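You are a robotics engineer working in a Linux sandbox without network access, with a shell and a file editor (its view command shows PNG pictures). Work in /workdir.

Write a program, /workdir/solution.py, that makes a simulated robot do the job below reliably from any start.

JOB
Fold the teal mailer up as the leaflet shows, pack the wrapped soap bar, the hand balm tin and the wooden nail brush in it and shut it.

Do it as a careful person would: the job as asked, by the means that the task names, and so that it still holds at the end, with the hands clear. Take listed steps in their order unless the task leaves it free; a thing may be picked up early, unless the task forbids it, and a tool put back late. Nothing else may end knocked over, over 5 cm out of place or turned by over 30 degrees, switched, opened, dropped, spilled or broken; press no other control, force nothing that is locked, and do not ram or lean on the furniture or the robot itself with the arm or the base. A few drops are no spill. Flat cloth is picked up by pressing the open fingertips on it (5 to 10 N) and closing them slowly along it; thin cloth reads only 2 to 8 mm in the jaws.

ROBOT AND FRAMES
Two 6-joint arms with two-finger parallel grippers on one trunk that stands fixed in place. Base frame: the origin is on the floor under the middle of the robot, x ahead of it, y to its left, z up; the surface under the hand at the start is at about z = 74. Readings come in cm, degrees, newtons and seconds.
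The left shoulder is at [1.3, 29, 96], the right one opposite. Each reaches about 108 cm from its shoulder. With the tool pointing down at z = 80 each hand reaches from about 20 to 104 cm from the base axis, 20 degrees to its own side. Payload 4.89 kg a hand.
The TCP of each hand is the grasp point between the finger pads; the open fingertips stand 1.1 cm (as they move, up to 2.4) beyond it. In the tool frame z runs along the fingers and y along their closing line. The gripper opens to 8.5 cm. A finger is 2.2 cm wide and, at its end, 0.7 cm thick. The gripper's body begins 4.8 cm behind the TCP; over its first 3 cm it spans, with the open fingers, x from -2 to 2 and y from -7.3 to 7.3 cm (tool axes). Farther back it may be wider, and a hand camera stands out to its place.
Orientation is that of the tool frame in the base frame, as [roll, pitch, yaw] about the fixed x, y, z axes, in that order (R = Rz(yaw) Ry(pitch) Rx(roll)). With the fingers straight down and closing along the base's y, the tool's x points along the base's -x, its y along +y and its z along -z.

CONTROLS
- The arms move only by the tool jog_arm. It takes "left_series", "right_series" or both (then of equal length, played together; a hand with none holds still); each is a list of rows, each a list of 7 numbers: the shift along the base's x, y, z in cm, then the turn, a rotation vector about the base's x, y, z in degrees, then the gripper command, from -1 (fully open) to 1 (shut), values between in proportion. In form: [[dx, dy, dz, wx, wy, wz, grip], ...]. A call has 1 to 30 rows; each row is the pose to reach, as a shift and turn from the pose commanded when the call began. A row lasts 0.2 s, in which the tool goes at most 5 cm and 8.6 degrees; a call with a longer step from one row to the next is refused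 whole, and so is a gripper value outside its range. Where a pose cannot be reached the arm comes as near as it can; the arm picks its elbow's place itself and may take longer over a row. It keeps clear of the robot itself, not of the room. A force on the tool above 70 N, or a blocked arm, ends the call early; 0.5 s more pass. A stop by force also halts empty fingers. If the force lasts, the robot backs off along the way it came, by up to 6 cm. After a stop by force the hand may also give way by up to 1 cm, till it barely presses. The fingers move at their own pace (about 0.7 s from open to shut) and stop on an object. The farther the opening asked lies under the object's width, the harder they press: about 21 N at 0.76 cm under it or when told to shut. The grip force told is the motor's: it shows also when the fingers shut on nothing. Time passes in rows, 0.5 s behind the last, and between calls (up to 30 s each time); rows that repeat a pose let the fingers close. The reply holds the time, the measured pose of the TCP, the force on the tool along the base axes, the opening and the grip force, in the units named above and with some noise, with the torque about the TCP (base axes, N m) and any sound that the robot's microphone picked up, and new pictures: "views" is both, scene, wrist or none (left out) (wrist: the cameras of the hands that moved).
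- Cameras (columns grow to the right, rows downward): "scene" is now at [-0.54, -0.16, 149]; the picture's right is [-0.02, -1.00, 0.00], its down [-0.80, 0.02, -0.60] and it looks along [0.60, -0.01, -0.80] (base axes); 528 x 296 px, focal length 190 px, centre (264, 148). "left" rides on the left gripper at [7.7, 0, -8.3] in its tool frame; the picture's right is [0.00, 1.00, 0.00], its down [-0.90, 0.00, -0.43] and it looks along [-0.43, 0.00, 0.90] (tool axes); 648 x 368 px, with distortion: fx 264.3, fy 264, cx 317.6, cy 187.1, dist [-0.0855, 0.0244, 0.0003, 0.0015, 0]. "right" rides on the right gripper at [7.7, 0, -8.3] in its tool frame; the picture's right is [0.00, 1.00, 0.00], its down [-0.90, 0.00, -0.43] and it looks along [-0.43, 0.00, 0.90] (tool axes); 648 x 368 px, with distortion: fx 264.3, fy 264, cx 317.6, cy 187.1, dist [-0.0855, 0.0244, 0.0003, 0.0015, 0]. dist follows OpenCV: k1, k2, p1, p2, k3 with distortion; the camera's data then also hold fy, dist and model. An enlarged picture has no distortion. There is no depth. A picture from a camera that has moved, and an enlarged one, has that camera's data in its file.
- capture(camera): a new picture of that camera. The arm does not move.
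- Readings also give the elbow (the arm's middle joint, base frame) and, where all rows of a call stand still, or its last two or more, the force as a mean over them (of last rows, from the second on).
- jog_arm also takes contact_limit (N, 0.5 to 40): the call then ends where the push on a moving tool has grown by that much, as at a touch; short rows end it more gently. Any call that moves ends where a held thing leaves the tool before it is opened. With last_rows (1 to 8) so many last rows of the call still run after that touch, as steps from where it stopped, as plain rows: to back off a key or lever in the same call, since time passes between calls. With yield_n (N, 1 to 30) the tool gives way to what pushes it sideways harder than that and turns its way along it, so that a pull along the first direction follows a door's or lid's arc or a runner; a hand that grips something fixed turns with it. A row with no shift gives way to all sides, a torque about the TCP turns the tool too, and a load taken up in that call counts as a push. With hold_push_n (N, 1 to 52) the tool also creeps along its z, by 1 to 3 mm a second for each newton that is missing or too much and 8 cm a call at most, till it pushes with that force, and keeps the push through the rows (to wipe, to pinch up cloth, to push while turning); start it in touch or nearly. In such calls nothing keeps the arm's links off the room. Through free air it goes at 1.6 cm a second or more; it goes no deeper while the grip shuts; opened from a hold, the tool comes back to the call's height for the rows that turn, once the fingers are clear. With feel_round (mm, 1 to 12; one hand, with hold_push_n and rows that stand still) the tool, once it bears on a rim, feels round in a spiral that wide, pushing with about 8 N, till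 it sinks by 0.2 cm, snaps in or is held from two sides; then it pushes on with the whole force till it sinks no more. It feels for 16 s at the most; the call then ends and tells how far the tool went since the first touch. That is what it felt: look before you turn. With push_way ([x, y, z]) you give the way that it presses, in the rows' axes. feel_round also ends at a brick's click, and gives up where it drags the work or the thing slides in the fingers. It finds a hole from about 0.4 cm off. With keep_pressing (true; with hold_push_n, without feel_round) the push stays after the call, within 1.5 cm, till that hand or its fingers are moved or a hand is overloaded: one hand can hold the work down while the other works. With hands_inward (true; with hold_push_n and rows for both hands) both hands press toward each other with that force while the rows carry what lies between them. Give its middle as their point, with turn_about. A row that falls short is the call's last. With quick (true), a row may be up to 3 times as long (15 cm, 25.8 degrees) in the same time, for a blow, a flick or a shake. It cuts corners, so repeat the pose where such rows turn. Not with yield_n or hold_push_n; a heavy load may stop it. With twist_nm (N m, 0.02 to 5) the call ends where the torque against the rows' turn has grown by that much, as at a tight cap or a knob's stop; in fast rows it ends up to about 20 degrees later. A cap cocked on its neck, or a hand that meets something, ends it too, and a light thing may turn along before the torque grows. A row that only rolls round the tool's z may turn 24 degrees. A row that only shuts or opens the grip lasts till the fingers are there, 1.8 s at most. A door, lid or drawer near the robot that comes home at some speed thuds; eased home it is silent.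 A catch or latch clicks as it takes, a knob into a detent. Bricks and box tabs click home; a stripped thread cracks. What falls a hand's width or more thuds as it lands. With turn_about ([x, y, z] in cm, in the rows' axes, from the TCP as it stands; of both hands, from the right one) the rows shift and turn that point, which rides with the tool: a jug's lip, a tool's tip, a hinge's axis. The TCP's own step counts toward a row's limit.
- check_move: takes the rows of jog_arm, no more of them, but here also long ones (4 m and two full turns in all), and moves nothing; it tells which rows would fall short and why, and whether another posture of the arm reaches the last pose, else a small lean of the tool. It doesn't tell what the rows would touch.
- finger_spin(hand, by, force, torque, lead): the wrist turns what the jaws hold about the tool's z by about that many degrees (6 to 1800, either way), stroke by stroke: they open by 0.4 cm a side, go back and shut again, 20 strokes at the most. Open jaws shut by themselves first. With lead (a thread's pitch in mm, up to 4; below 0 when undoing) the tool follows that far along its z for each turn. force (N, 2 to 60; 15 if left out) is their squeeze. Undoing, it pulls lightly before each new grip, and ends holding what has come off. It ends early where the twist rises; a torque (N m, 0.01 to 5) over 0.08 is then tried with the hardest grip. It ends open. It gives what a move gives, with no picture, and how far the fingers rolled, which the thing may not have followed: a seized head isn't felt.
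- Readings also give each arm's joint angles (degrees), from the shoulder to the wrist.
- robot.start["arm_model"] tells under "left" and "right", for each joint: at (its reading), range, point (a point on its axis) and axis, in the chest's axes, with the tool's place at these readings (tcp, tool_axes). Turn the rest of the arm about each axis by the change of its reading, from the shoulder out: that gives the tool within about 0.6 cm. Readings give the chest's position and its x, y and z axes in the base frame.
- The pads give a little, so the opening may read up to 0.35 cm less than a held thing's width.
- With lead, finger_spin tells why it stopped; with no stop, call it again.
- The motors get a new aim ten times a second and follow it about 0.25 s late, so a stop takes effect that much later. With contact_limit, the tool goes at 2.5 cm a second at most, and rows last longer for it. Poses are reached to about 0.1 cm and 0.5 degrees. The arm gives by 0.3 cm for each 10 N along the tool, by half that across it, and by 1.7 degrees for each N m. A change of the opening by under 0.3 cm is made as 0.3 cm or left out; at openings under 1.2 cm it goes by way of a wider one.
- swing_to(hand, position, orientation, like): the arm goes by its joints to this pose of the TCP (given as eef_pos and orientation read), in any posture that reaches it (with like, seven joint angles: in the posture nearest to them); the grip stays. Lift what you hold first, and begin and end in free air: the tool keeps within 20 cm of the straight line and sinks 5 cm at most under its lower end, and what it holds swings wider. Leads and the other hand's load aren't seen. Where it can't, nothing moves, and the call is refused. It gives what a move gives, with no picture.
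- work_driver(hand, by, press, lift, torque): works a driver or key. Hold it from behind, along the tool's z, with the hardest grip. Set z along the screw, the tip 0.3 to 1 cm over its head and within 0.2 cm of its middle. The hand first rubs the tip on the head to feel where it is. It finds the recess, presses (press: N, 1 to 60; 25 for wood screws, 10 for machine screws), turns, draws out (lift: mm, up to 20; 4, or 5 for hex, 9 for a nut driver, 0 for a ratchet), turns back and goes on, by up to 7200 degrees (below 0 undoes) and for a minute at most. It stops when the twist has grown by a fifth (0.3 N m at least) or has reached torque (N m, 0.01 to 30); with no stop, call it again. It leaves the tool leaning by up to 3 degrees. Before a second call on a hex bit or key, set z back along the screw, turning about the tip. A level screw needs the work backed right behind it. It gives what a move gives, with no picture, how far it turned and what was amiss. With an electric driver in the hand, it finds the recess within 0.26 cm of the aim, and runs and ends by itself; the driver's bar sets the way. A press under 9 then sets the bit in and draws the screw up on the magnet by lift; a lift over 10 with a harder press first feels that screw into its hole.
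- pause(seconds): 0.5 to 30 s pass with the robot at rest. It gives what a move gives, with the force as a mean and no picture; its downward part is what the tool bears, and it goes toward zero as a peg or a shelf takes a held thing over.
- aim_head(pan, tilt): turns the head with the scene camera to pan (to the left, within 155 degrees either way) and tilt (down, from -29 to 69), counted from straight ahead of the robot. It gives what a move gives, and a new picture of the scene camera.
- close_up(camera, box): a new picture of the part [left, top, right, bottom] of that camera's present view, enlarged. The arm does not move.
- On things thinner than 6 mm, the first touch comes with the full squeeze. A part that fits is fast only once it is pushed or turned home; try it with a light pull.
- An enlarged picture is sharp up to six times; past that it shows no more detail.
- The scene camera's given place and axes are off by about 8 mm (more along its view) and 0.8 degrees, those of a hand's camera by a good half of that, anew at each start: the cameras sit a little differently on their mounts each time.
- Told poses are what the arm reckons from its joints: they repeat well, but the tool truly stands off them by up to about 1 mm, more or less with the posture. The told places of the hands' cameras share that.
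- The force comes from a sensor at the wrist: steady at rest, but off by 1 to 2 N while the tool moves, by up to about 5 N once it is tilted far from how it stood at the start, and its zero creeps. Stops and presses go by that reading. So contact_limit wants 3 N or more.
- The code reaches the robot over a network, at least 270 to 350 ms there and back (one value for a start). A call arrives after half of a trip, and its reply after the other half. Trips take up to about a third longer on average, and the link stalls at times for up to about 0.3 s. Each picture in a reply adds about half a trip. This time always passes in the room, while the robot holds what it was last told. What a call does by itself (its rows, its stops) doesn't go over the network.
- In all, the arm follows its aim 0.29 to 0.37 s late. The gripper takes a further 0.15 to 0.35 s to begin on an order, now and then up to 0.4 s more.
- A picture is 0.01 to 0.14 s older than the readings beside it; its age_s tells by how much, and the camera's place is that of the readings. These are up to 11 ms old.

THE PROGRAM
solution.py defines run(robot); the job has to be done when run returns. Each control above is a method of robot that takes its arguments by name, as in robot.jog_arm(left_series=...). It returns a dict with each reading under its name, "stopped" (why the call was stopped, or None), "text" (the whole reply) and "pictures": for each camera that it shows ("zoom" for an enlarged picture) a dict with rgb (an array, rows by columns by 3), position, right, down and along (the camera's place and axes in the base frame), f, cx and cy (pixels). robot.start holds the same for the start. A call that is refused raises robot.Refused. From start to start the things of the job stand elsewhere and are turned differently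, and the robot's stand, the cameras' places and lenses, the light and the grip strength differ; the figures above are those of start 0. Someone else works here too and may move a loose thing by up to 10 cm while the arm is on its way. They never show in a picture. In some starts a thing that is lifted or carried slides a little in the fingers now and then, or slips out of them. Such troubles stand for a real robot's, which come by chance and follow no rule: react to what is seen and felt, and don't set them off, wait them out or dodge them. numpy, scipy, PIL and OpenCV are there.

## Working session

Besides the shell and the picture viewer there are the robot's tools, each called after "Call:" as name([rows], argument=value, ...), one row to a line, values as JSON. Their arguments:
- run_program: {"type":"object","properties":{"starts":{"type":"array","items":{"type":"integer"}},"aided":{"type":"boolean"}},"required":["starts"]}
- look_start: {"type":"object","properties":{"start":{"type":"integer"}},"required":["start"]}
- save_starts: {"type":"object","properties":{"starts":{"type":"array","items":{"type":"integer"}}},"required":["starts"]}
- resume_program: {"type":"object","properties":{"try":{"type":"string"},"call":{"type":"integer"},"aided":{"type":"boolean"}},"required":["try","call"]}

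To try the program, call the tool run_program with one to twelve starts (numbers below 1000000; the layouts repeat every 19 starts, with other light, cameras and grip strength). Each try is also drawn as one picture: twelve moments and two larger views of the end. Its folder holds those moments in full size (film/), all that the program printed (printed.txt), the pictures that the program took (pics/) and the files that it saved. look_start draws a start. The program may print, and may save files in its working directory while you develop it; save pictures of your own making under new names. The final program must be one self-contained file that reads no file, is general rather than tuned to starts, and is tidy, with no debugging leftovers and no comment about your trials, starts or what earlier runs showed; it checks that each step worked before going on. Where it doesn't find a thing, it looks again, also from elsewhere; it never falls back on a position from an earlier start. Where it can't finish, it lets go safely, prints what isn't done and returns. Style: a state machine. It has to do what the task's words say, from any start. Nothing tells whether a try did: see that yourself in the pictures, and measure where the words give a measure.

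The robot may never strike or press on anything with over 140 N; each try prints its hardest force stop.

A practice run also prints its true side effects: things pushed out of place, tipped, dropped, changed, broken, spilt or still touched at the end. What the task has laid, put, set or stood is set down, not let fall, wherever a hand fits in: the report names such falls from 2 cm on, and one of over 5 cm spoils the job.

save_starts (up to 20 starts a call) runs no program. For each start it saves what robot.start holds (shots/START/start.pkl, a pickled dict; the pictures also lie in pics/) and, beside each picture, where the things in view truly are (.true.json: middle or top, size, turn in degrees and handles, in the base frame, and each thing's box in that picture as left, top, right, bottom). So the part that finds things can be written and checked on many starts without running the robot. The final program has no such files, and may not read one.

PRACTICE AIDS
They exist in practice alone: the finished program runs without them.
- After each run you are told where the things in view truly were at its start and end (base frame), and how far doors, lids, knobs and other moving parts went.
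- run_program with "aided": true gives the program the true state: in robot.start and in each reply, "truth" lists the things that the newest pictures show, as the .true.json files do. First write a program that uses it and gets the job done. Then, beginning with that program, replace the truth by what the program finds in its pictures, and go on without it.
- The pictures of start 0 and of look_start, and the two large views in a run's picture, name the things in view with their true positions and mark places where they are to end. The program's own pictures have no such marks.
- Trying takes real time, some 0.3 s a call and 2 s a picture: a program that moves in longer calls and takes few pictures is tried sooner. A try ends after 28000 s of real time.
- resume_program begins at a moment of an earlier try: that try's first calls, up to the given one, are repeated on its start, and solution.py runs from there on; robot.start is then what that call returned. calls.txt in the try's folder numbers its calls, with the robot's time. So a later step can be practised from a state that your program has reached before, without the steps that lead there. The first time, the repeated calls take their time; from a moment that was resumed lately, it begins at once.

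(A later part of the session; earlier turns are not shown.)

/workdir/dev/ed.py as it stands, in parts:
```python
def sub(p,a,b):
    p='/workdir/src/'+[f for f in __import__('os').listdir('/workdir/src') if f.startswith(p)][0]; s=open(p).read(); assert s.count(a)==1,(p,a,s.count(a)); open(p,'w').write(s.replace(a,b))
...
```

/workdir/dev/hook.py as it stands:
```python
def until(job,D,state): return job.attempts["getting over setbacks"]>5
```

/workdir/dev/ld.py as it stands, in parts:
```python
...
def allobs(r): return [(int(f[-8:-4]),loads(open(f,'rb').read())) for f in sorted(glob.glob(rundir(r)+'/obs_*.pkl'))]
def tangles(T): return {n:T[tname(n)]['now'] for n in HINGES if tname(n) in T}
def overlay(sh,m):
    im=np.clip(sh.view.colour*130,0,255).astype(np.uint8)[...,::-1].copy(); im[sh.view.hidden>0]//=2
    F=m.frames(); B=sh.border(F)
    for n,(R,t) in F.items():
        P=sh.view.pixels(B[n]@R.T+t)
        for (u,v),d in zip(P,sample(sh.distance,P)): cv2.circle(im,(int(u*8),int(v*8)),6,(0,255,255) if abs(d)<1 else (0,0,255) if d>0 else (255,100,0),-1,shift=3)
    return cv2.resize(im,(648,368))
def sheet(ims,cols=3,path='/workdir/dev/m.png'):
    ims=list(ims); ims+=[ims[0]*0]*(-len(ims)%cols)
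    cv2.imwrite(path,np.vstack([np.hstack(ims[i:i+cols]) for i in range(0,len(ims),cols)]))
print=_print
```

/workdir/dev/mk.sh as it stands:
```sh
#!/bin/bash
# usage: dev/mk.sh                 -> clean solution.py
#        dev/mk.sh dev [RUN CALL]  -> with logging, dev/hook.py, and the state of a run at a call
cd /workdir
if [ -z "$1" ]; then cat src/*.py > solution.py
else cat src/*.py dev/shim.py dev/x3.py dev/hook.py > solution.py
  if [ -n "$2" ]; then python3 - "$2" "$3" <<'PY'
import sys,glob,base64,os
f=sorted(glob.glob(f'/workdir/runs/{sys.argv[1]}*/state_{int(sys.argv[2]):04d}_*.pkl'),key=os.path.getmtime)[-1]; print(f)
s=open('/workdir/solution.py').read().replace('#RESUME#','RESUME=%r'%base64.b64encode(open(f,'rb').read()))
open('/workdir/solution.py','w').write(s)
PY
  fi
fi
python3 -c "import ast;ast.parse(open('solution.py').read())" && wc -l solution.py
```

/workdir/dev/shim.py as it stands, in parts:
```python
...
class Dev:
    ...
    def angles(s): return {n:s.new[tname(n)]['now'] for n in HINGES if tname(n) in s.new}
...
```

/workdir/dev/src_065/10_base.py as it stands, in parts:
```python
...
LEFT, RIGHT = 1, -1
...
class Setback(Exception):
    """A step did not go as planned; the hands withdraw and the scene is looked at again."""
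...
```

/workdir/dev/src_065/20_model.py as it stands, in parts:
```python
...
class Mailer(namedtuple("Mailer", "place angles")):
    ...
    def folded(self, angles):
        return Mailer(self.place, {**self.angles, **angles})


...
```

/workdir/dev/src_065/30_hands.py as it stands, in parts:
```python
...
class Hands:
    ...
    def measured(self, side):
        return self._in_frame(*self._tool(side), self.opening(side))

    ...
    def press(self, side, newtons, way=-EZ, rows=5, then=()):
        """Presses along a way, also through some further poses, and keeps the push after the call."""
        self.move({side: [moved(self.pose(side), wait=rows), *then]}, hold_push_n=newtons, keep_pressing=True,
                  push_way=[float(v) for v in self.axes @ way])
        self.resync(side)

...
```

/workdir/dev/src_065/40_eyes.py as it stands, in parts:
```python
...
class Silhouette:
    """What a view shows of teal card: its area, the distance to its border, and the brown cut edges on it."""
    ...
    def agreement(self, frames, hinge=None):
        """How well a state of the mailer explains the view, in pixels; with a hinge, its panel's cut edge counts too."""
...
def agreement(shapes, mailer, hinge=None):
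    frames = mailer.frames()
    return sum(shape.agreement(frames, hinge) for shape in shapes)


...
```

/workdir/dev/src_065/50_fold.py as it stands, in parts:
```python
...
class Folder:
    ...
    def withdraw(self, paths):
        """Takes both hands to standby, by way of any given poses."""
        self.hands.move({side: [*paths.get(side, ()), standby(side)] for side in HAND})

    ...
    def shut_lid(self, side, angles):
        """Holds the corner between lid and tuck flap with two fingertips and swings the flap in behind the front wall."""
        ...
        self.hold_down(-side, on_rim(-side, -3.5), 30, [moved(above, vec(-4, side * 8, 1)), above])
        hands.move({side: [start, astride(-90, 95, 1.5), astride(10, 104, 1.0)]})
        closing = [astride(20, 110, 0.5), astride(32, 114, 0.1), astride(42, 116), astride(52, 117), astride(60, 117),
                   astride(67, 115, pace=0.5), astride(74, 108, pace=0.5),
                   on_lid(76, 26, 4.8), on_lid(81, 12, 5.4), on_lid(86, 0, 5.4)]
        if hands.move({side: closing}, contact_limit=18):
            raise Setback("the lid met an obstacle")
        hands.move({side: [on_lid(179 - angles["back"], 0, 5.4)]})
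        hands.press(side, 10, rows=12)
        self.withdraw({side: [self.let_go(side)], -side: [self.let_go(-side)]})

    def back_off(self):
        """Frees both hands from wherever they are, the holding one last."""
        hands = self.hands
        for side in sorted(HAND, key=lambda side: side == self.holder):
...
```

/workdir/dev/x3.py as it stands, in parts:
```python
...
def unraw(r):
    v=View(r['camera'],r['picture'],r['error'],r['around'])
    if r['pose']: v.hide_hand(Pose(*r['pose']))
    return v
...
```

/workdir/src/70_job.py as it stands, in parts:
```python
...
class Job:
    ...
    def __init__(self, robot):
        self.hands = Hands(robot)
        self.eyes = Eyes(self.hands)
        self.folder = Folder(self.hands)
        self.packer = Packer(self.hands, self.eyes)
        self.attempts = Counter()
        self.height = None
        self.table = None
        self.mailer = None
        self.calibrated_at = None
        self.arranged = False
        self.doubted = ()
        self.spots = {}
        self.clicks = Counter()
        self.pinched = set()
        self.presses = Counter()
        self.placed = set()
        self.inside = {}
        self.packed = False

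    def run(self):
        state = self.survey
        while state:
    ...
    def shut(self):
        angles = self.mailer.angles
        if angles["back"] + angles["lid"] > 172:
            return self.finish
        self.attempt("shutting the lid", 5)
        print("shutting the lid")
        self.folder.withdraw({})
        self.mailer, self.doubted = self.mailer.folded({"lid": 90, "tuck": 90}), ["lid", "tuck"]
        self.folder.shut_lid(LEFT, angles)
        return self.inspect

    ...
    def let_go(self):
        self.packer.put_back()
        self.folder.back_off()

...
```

```bash
cd /workdir && nproc && free -g | head -2 && cat dev/x3.py dev/ld.py dev/lg.sh && ls runs | tail -8 && ls runs/065_start2 | head -20
```

```text
2
               total        used        free      shared  buff/cache   available
Mem:               3           0           3           0           0           3

# ---------------------------------------------------------------- dev: logging + checkpoints
import zlib, base64, io, time as _time, traceback
RESUME=None
_print=print
def print(*a,**k):
    with open('log.txt','a') as f: _print(*a,**k,file=f)
#RESUME#
_G=globals()
class _P(pickle.Pickler):
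    def persistent_id(s,o):
        if isinstance(o,Dev): return ('dev',)
        if isinstance(o,type) and _G.get(o.__name__) is o and o.__module__==Job.__module__: return ('cls',o.__name__)
        if isinstance(o,Item): return ('item',ITEMS.index(o))
class _U(pickle.Unpickler):
    def persistent_load(s,p): return s.D if p[0]=='dev' else ITEMS[p[1]] if p[0]=='item' else _G[p[1]]
def dumps(o):
    f=io.BytesIO(); _P(f).dump(o); return zlib.compress(f.getvalue())
def loads(b,D=None):
    u=_U(io.BytesIO(zlib.decompress(b))); u.D=D; return u.load()
TN={SOAP:'wrapped soap bar',TIN:'hand balm tin',BRUSH:'wooden nail brush'}
_D=None
_vinit=View.__init__
def _vi(s,camera,picture,error,around):
    _vinit(s,camera,picture,error,around); s.raw=dict(camera=camera,picture=picture,error=np.array(error),around=around,n=_D.n if _D else 0,pose=None)
View.__init__=_vi
_hh=View.hide_hand
def _hh2(s,pose): _hh(s,pose); s.raw['pose']=tuple(pose)
View.hide_hand=_hh2
def unraw(r):
    v=View(r['camera'],r['picture'],r['error'],r['around'])
    if r['pose']: v.hide_hand(Pose(*r['pose']))
    return v
def tplace(T):
    m=T['teal mailer']; return vec(*m['centre'][:2],73.95,wrap(m['yaw']+90))
def cmp_mailer(m,guess=None):
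    T=_D.T
    if 'teal mailer' not in T: return f'{m.place} '+' '.join(f'{short(n)}={a:.0f}' for n,a in m.angles.items() if abs(a)>3)
    out=f'{m.place} d={m.place-tplace(T)} '
    for n,a in m.angles.items():
        t=T.get(tname(n),{}).get('now')
        if t is None: out+=f'{short(n)}={a:.0f}? ' if abs(a)>3 else ''
        elif abs(a)>3 or abs(t)>3: out+=f'{short(n)}={a:.0f}' + (f'({t:.0f}{"!" if abs(a-t)>6 else ""}) ' if abs(a-t)>1.5 else ' ')
    return out
_mm=measure_mailer
def measure_mailer(views,mailer,hinges):
    t=_time.process_time(); r=_mm(views,mailer,hinges)
    if _D:
        open(f'obs_{_D.n:04d}.pkl','wb').write(dumps(dict(views=[v.raw for v in views],guess=mailer,hinges=hinges,T=dict(_D.T),got=r)))
        print(f'    see {_time.process_time()-t:.1f}s',cmp_mailer(r) if r else None)
    return r
_fi=find_item
def find_item(view,item,grid,allowed,slack):
    r=_fi(view,item,grid,allowed,slack)
    if _D and slack<2:
        open(f'item_{_D.n:04d}_{item.name[:4]}.pkl','wb').write(dumps(dict(view=view.raw,item=item,corner=grid[0,0],allowed=allowed,slack=slack,T=dict(_D.T))))
        t=_D.T.get(TN[item])
        print('    item',item.name,r and f'{r.point[:2]} {r.heading:.0f}',t and f"true {t['centre']} {t['yaw']}")
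    return r
def run(robot):
    global _D
    D=_D=Dev(robot)
    if RESUME:
        job,name,D.n,T=loads(base64.b64decode(RESUME),D); D.T={**T,**D.T}
        job.hands.reply=robot.start if 'left_eef_pos' in robot.start else job.hands.reply
        fresh=Job(type('R',(),dict(start={'arm_model':{HAND[k]:{'point':[[6,42*k,0]]} for k in HAND},**job.hands.reply})))
        for a,b in((job,fresh),(job.hands,fresh.hands),(job.folder,fresh.folder),(job.packer,fresh.packer),(job.eyes,fresh.eyes)):
            for k,v in b.__dict__.items(): a.__dict__.setdefault(k,v)
        state=getattr(job,name)
    else:
        job=Job(D); state=job.survey
    if 'hook' in _G: state=hook(job,D,state)
    while state:
        job.hands.reply={k:v for k,v in job.hands.reply.items() if k!='pictures'}
        if job.eyes.head is not None: job.eyes.head.raw=None
        open(f'state_{D.n:04d}_{state.__name__}.pkl','wb').write(dumps((job,state.__name__,D.n,D.T)))
        if state.__name__ not in('inspect','fold'): print(f"[{D.n} t={job.hands.reply['time']:.0f}] {state.__name__}")
        elif state.__name__=='fold': print(f"[{D.n} t={job.hands.reply['time']:.0f}]",end=' ')
        if 'until' in _G and until(job,D,state): return
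        was=state.__name__
        try: state=state()
        except Setback as e: print(f'setback at {D.n}:',e); state=job.recover
        except GiveUp as e: job.stop(e); return
        if was=='calibrate': print('   ',cmp_mailer(job.mailer),*job.eyes.errors.values())
        if was=='survey' and job.mailer: print('   ',cmp_mailer(job.mailer),job.table and (job.table.front,job.table.left),*[f"{i.name[:4]}{s.point[:2]-(D.T[TN[i]]['centre'][:2] if TN[i] in D.T else 0)}" for i,s in job.spots.items()])
import sys,glob,types,os
sys.path.insert(0,'/workdir/dev')
_src=''.join(open(f).read() for f in sorted(glob.glob('/workdir/src/*.py')))+open('/workdir/dev/shim.py').read()+open('/workdir/dev/x3.py').read()
exec(compile(_src,'all','exec'),globals())
def rundir(r): return sorted(glob.glob(f'/workdir/runs/{r}*'))[0]
def obs(r,n): return loads(open(f'{rundir(r)}/obs_{n:04d}.pkl','rb').read())
def allobs(r): return [(int(f[-8:-4]),loads(open(f,'rb').read())) for f in sorted(glob.glob(rundir(r)+'/obs_*.pkl'))]
def tangles(T): return {n:T[tname(n)]['now'] for n in HINGES if tname(n) in T}
def overlay(sh,m):
    im=np.clip(sh.view.colour*130,0,255).astype(np.uint8)[...,::-1].copy(); im[sh.view.hidden>0]//=2
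    F=m.frames(); B=sh.border(F)
    for n,(R,t) in F.items():
        P=sh.view.pixels(B[n]@R.T+t)
        for (u,v),d in zip(P,sample(sh.distance,P)): cv2.circle(im,(int(u*8),int(v*8)),6,(0,255,255) if abs(d)<1 else (0,0,255) if d>0 else (255,100,0),-1,shift=3)
    return cv2.resize(im,(648,368))
def sheet(ims,cols=3,path='/workdir/dev/m.png'):
    ims=list(ims); ims+=[ims[0]*0]*(-len(ims)%cols)
    cv2.imwrite(path,np.vstack([np.hstack(ims[i:i+cols]) for i in range(0,len(ims),cols)]))
print=_print
#!/bin/bash
# dev/lg.sh RUN START [from-line]: condensed log
for d in /workdir/runs/$1*_start$2; do echo "== $d"; grep -v "survey$\|arrange$\|calibrate$\|gauge$\|np.float64\|^    item\|held thing left" $d/log.txt | sed 's/ \+/ /g; s/d=\[\(.*\) [-0-9.]* \([-0-9.]*\) *\]/d=[\1 \2]/; s/ see [0-9.]*s//' | awk '{ if ($0 ~ /^\[/) printf "\n%s", $0; else printf " | %s", $0 }' | cut -c1-${W:-230} | tail -n +${3:-1} | awk '{ if ($3=="recover" && ++k>3) next; if ($3!="recover") k=0; print }' | head -${N:-40}; echo; done
061_start12
062_start12
063_start12
064_start12
065_start1
065_start2
065_start5
065_start7
calls.txt
film
film.png
item_0018_balm.pkl
item_0301_balm.pkl
item_0301_nail.pkl
item_0301_soap.pkl
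item_0305_balm.pkl
item_0317_balm.pkl
item_0317_nail.pkl
item_0317_soap.pkl
item_0321_balm.pkl
item_0335_balm.pkl
item_0335_nail.pkl
item_0335_soap.pkl
item_0342_balm.pkl
item_0342_nail.pkl
item_0342_soap.pkl
item_0346_soap.pkl
item_0360_balm.pkl
```

```bash
cd /workdir && cat > dev/t17.py <<'E'
exec(open('/workdir/dev/ld.py').read())
ims=[]
for r in ('065_start1','065_start2','065_start5','065_start7'):
    n,o=allobs(r)[-1]
    views=[unraw(v) for v in o['views']]
    shapes=[Silhouette(v) for v in views]
    g=o['got']
    print(r,n,{k:round(g.angles[k]) for k in ('front','back','lid','tuck')},{k:tangles(o['T']).get(k) for k in ('front','back','lid','tuck')})
    print([ (a,int(agreement(shapes,g.folded({'lid':a}),'lid')-agreement(shapes,g.folded({'lid':90}),'lid'))) for a in (50,60,70,75,80,85,90,95,100,110)])
    ims+=[overlay(s,g) for s in shapes]
sheet(ims,3)
E
python3 dev/t17.py
```

```text
065_start1 374 {'front': 90, 'back': 89, 'lid': 115, 'tuck': 90} {'front': 89.2, 'back': 90.1, 'lid': 90.9, 'tuck': 88.7}
[(50, -510), (60, -497), (70, -374), (75, -229), (80, -68), (85, 0), (90, 0), (95, 102), (100, 102), (110, 102)]
065_start2 403 {'front': 90, 'back': 90, 'lid': 83, 'tuck': 85} {'front': 89.3, 'back': 89.9, 'lid': 91.0, 'tuck': 88.6}
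[(50, -931), (60, -1090), (70, -932), (75, -696), (80, -430), (85, -98), (90, 0), (95, -44), (100, -154), (110, 5)]
065_start5 435 {'front': 87, 'back': 90, 'lid': 85, 'tuck': 87} {'front': 89.3, 'back': 90.5, 'lid': 90.9, 'tuck': 88.7}
[(50, -687), (60, -720), (70, -584), (75, -363), (80, -134), (85, 0), (90, 0), (95, 32), (100, 32), (110, 58)]
065_start7 416 {'front': 90, 'back': 89, 'lid': 110, 'tuck': 90} {'front': 89.2, 'back': 89.5, 'lid': 90.9, 'tuck': 88.7}
[(50, -747), (60, -759), (70, -533), (75, -351), (80, -124), (85, 0), (90, 0), (95, 0), (100, 0), (110, 103)]
```

View /workdir/dev/m.png

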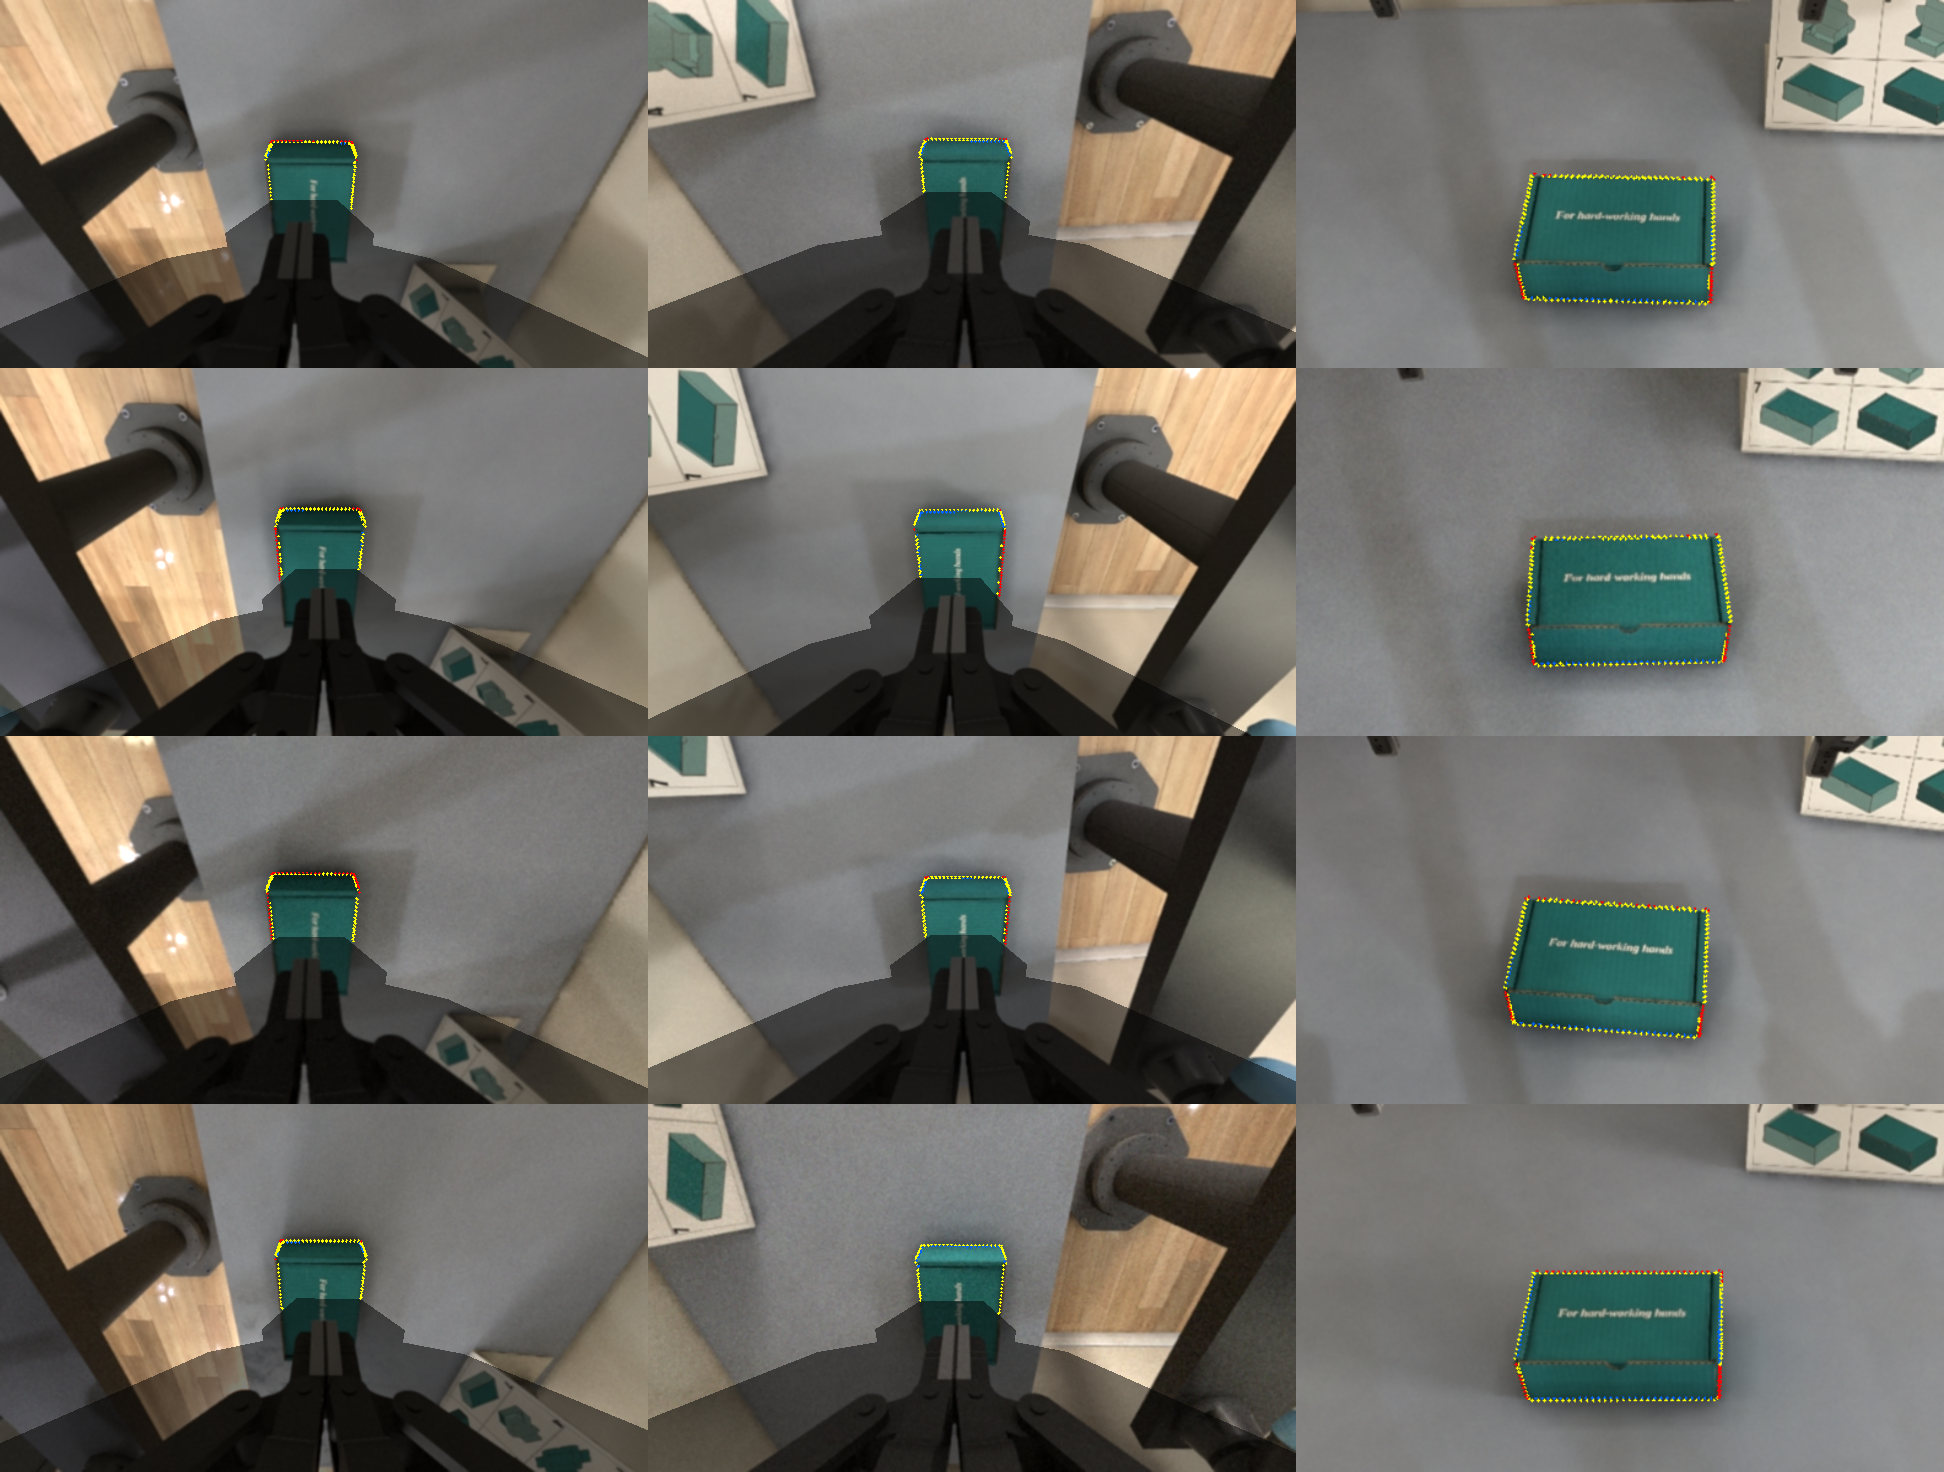

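```bash
cd /workdir && for s in 1 2 5 7; do grep -A2 "back wall" runs/065_start$s/log.txt | grep see | sed 's/.*\] //' | cut -c1-150; tail -12 runs/065_start$s/moves.txt | cut -c1-220 | grep -i "hold_push\|press" ; done; tail -14 runs/065_start1/moves.txt | cut -c1-260; cat dev/shim.py
```

```text
front=86 back=82(148!) fearL=-15 bearL=-10 wingL=23 fearR=-15 bearR=-9 
front=84(86) back=89(151!) fearL=-15 bearL=-18 wingL=23(19) fearR=-15 bearR=-18 
363 jog_arm t=973 hold_push_n keep_pressing push_way | L (69.9 7.3 101.5) F(0 1 0) w4.28 | R*(59.9 -6.8 82.2) F(-2 -2 21) w0.00  
367 jog_arm t=989 hold_push_n keep_pressing push_way | L*(58.8 8.0 82.3) F(1 2 7) w5.48 | R (59.9 -6.8 82.2) F(-2 -3 29) w0.00  lid=91 tuck=89
front=86 back=83(149!) fearL=-14 bearL=-13 wingL=24 fearR=-14 bearR=-12 
front=84 back=89(151!) fearL=-14 bearL=-18 wingL=24(20) fearR=-14 bearR=-17 
392 jog_arm t=1062 hold_push_n keep_pressing push_way | L (69.3 1.5 101.5) F(-0 -0 -0) w4.28 | R*(60.2 -13.3 82.4) F(-5 -1 22) w0.00  
396 jog_arm t=1078 hold_push_n keep_pressing push_way | L*(58.0 1.4 82.3) F(0 -0 7) w5.56 | R (60.2 -13.3 82.4) F(-6 -3 29) w0.00  lid=91 tuck=89
front=87 back=83(149!) fearL=-19 bearL=-12 wingL=24 fearR=-19 bearR=-12 
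front=85(86) back=90(151!) fearL=-19 bearL=-19 wingL=24(20) fearR=-19 bearR=-18 
424 jog_arm t=1152 hold_push_n keep_pressing push_way | L (59.7 4.8 101.6) F(-1 1 -1) w4.32 | R*(49.1 -9.1 82.3) F(-2 -2 22) w0.00  
428 jog_arm t=1168 hold_push_n keep_pressing push_way | L*(48.2 5.7 82.3) F(0 1 6) w5.61 | R (49.2 -9.1 82.3) F(-1 -3 29) w0.00  lid=91 tuck=89
front=84 back=83(150!) lid=4(1) fearL=-13 bearL=-13 wingL=25(21) fearR=-13 bearR=-13 
front=82(85) back=89(152!) fearL=-13 bearL=-19 wingL=25(19) fearR=-13 bearR=-19 
405 jog_arm t=1116 hold_push_n keep_pressing push_way | L (68.3 15.4 101.5) F(-1 -0 -0) w4.28 | R*(59.3 0.7 82.3) F(-5 -4 22) w0.00  
409 jog_arm t=1131 hold_push_n keep_pressing push_way | L*(57.4 15.3 82.3) F(-0 1 6) w5.47 | R (59.4 0.6 82.3) F(-6 -5 30) w0.00  lid=91 tuck=89
355 jog_arm t=956  | L*(61.2 8.0 105.4) F(-0 1 1) w0.00 | R*(56.4 -20.9 96.4) F(0 -0 2) w0.00  
357 jog_arm t=961  | L*(65.2 24.9 109.5) F(1 0 0) w0.00 | R*(62.9 -13.5 109.4) F(-0 0 1) w0.00  
361 jog_arm t=966  | L*(59.7 33.0 96.4) F(0 0 0) w0.00 | R*(56.4 -20.9 96.5) F(-0 0 2) w0.00  
362 jog_arm t=971  | L*(70.0 7.4 101.4) F(0 1 0) w4.28 | R*(59.8 -6.7 83.0) F(1 -2 3) w0.00  
363 jog_arm t=973 hold_push_n keep_pressing push_way | L (69.9 7.3 101.5) F(0 1 0) w4.28 | R*(59.9 -6.8 82.2) F(-2 -2 21) w0.00  
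364 jog_arm t=976  | L*(68.4 7.5 94.8) F(0 2 4) w4.32 | R (59.9 -6.8 82.2) F(-3 -4 29) w0.00  back=90 lid=6 tuck=102
365 jog_arm t=984 contact_limit | L*(58.7 8.0 84.0) F(1 1 2) w5.40 | R (59.9 -6.8 82.2) F(-2 -4 29) w0.00  lid=82 tuck=97
366 jog_arm t=986  | L*(58.6 8.0 83.0) F(1 1 3) w5.40 | R (59.9 -6.8 82.2) F(-3 -3 29) w0.00  lid=87 tuck=92
367 jog_arm t=989 hold_push_n keep_pressing push_way | L*(58.8 8.0 82.3) F(1 2 7) w5.48 | R (59.9 -6.8 82.2) F(-2 -3 29) w0.00  lid=91 tuck=89
368 jog_arm t=991  | L*(58.6 8.0 84.4) F(0 1 0) w5.40 | R (59.9 -6.8 82.2) F(-3 -4 29) w0.00  
369 jog_arm t=993  | L (58.7 8.0 84.4) F(0 1 0) w5.40 | R*(59.8 -6.7 83.5) F(0 -0 2) w0.00  
370 jog_arm t=997  | L*(59.7 33.0 96.4) F(1 -0 1) w0.00 | R*(56.5 -20.9 96.5) F(-0 -0 1) w0.00  
371 jog_arm t=1000  | L*(65.2 25.0 109.4) F(0 0 -0) w0.00 | R*(62.9 -13.5 109.4) F(-0 0 2) w0.00  
375 jog_arm t=1006  | L*(42.0 37.0 107.4) F(1 1 0) w0.00 | R*(42.0 -30.9 107.5) F(0 -0 1) w0.00  

# ---------------------------------------------------------------- dev shim (truth)
np.set_printoptions(precision=2,suppress=True,linewidth=200)
def tname(n):
    if isinstance(n,tuple): return 'teal mailer '+HAND[n[1]]+' '+{'wing':'lid wing','outer':'outer wall','top':'wall top','inner':'inner wall'}.get(n[0],n[0])
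    return 'teal mailer '+{'front':'front wall','back':'back wall','tuck':'tuck flap'}.get(n,n)
def short(n): return (n[0].replace('front ','f').replace('back ','b')+'LR'[n[1]<0]) if isinstance(n,tuple) else n
class Dev:
    def __init__(s,robot):
        s.n=0; s.T={}; s.robot=robot; s.Refused=robot.Refused; s.start=robot.start; s.take(robot.start); s.sc=robot.start.get('pictures',{}).get('scene')
    def take(s,r):
        s.new={t['name']:t for t in r.get('truth') or []}; s.T.update(s.new); s.r=r
    def __getattr__(s,name):
        def f(**kw):
            s.n+=1; r=getattr(s.robot,name)(**kw); s.take(r)
            for l in r['text'].split('\n'):
                if any(k in l.lower() for k in('click','sound','heard','thud','short')): print('      #',s.n,l[:200])
            if r.get('stopped') and 'contact_limit' not in kw: print('      #',s.n,'STOP',r['stopped'][:60])
            if 'left_eef_pos' in r:
                with open('moves.txt','a') as g: g.write(f"{s.n} {name} t={r['time']:.0f} "+' '.join(k for k in kw if 'series' not in k)+' | '+' | '.join(f"{h[0].upper()}{'*' if h+'_series' in kw else ' '}({' '.join('%.1f'%v for v in r[h+'_eef_pos'])}) F({' '.join('%.0f'%v for v in r.get(h+'_mean force',r[h+'_contact_force']))}) w{r[h+'_width']:.2f}" for h in('left','right'))+f" {(r.get('stopped') or '')[22:50]} {s.changes()}\n")
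            return r
        return f
    def changes(s):
        A=s.angles(); old=s.__dict__.setdefault('old2',{}); ch={n:a for n,a in A.items() if abs(a-old.get(n,0))>0.9}; old.update(ch)
        return ' '.join(f'{short(n)}={a:.0f}' for n,a in ch.items())
    def angles(s): return {n:s.new[tname(n)]['now'] for n in HINGES if tname(n) in s.new}
    def snap(s,H,tag='',at=(3,0,6),half=30,cams=()):
        if s.sc is None: s.sc=H.call('capture',camera='scene')['pictures']['scene']
        p=s.sc; o=H.origin if H.origin[2] else np.array([*s.T['teal mailer']['centre'][:2],74])
        d=o+H.axes@np.array(at,float)-p['position']; z=d@p['along']; u=p['cx']+p['f']*(d@p['right'])/z; v=p['cy']+p['f']*(d@p['down'])/z; k=half*p['f']/z
        H.call('close_up',camera='scene',box=[int(u-k),int(v-k*.56),int(u+k),int(v+k*.56)]); N=s.new
        for c in cams: H.call('capture',camera=c); N.update(s.new)
        s.new=N; s.say(H,tag)
    def say(s,H,tag=''):
        m=s.new.get('teal mailer')
        print(f"[{s.n} t={H.reply.get('time',0):.0f}] {tag}",*['%s(%.1f %.1f %.1f) F(%.0f %.0f %.0f) w%.1f'%('LR'[k<0],*H.measured(k).tip,*H.force(k),H.opening(k)) for k in HAND if H.measured(k).tip[2]<19 or abs(H.measured(k).tip[1])<26],end='' if m else '\n')
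        A=s.angles(); old=s.__dict__.setdefault('old',{}); ch={n:a for n,a in A.items() if abs(a-old.get(n,0))>1.2}; old.update(ch)
        if m: print('      ',' '.join(f'{short(n)}={a:.0f}' for n,a in ch.items()),m['centre'],m['yaw'],m['tilt'])
    def frame(s,H):
        m=s.T['teal mailer']; c=np.array(m['centre'][:2]); hd=m['yaw']+90
        a,b=s.T.get(tname(('outer',1))),s.T.get(tname(('outer',-1)))
        if a and b:
            d=np.array(a['pivot'])-b['pivot']; h2=np.degrees(np.arctan2(-d[0],d[1]))
            if abs(wrap(h2-hd))<1: hd=np.clip(hd+wrap(h2-hd),hd-.5,hd+.5)
        H.use_frame([*c,73.93],hd)
def peek(H,cam,at,half):
    p=H.call('capture',camera=cam)['pictures'][cam]
    d=H.origin+H.axes@np.array(at,float)-p['position']; z=d@p['along']; u=p['cx']+p['f']*(d@p['right'])/z; v=p['cy']+p['f']*(d@p['down'])/z; k=half*p['f']/z
    box=[int(u-k),int(v-k*.56),int(u+k),int(v+k*.56)]
    return lambda: H.call('close_up',camera=cam,box=box)
def known(D,**kw):
    A={'front':89,'back':89,**kw}; A.update({n:D.T[tname(n)]['now'] for n in HINGES if tname(n) in D.T}); return A
import pickle
def lookpose(side): return Pose(vec(0,side*19,33),lean(side*EY,6)@aim(-EZ,side*EY),0.0)
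def record(D,H,tag,paths=None):
    r=None
    H.move(paths or {s:[lookpose(s)._replace(wait=1)] for s in HAND})
    V={c:H.call('capture',camera=c)['pictures'][c] for c in('left','right')}
    D.snap(H,tag,at=(5,0,6),half=36); V['zoom']=D.r['pictures']['zoom']
    pickle.dump((V,dict(D.T)),open(f'obs_{D.n:03d}_{tag}.pkl','wb'))
```

```bash
cd /workdir && cat dev/ed.py && python3 - <<'E'
import sys; sys.path.insert(0,'dev')
from ed import *
sub('50','''        hands.press(side, 10, rows=12)
        self.withdraw({side: [self.let_go(side)], -side: [self.let_go(-side)]})
''','''        hands.press(side, 10, rows=12)
        down = hands.measured(side).tip[2] < 7.0
        self.withdraw({side: [self.let_go(side)], -side: [self.let_go(-side)]})
        if not down:
            raise Setback("the lid does not go down to the rim")
''')
sub('70','''        if angles["back"] + angles["lid"] > 172:
''','''        if self.pressed_shut and angles["back"] + angles["lid"] > 165:
''')
sub('70','''        self.folder.shut_lid(LEFT, angles)
''','''        self.pressed_shut = False
        self.folder.shut_lid(LEFT, angles)
        self.pressed_shut = True
''')
sub('70','''        self.packed = False

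''','''        self.packed = False
        self.pressed_shut = False

''')
E
dev/mk.sh dev
```

```text
def sub(p,a,b):
    p='/workdir/src/'+[f for f in __import__('os').listdir('/workdir/src') if f.startswith(p)][0]; s=open(p).read(); assert s.count(a)==1,(p,a,s.count(a)); open(p,'w').write(s.replace(a,b))
def between(p,a,b,new):
    p='/workdir/src/'+[f for f in __import__('os').listdir('/workdir/src') if f.startswith(p)][0]; s=open(p).read(); assert s.count(a)==1,(p,a,s.count(a)); i=s.index(a); j=s.index(b,i+1) if b else len(s); open(p,'w').write(s[:i]+new+s[j:])
1895 solution.py
```

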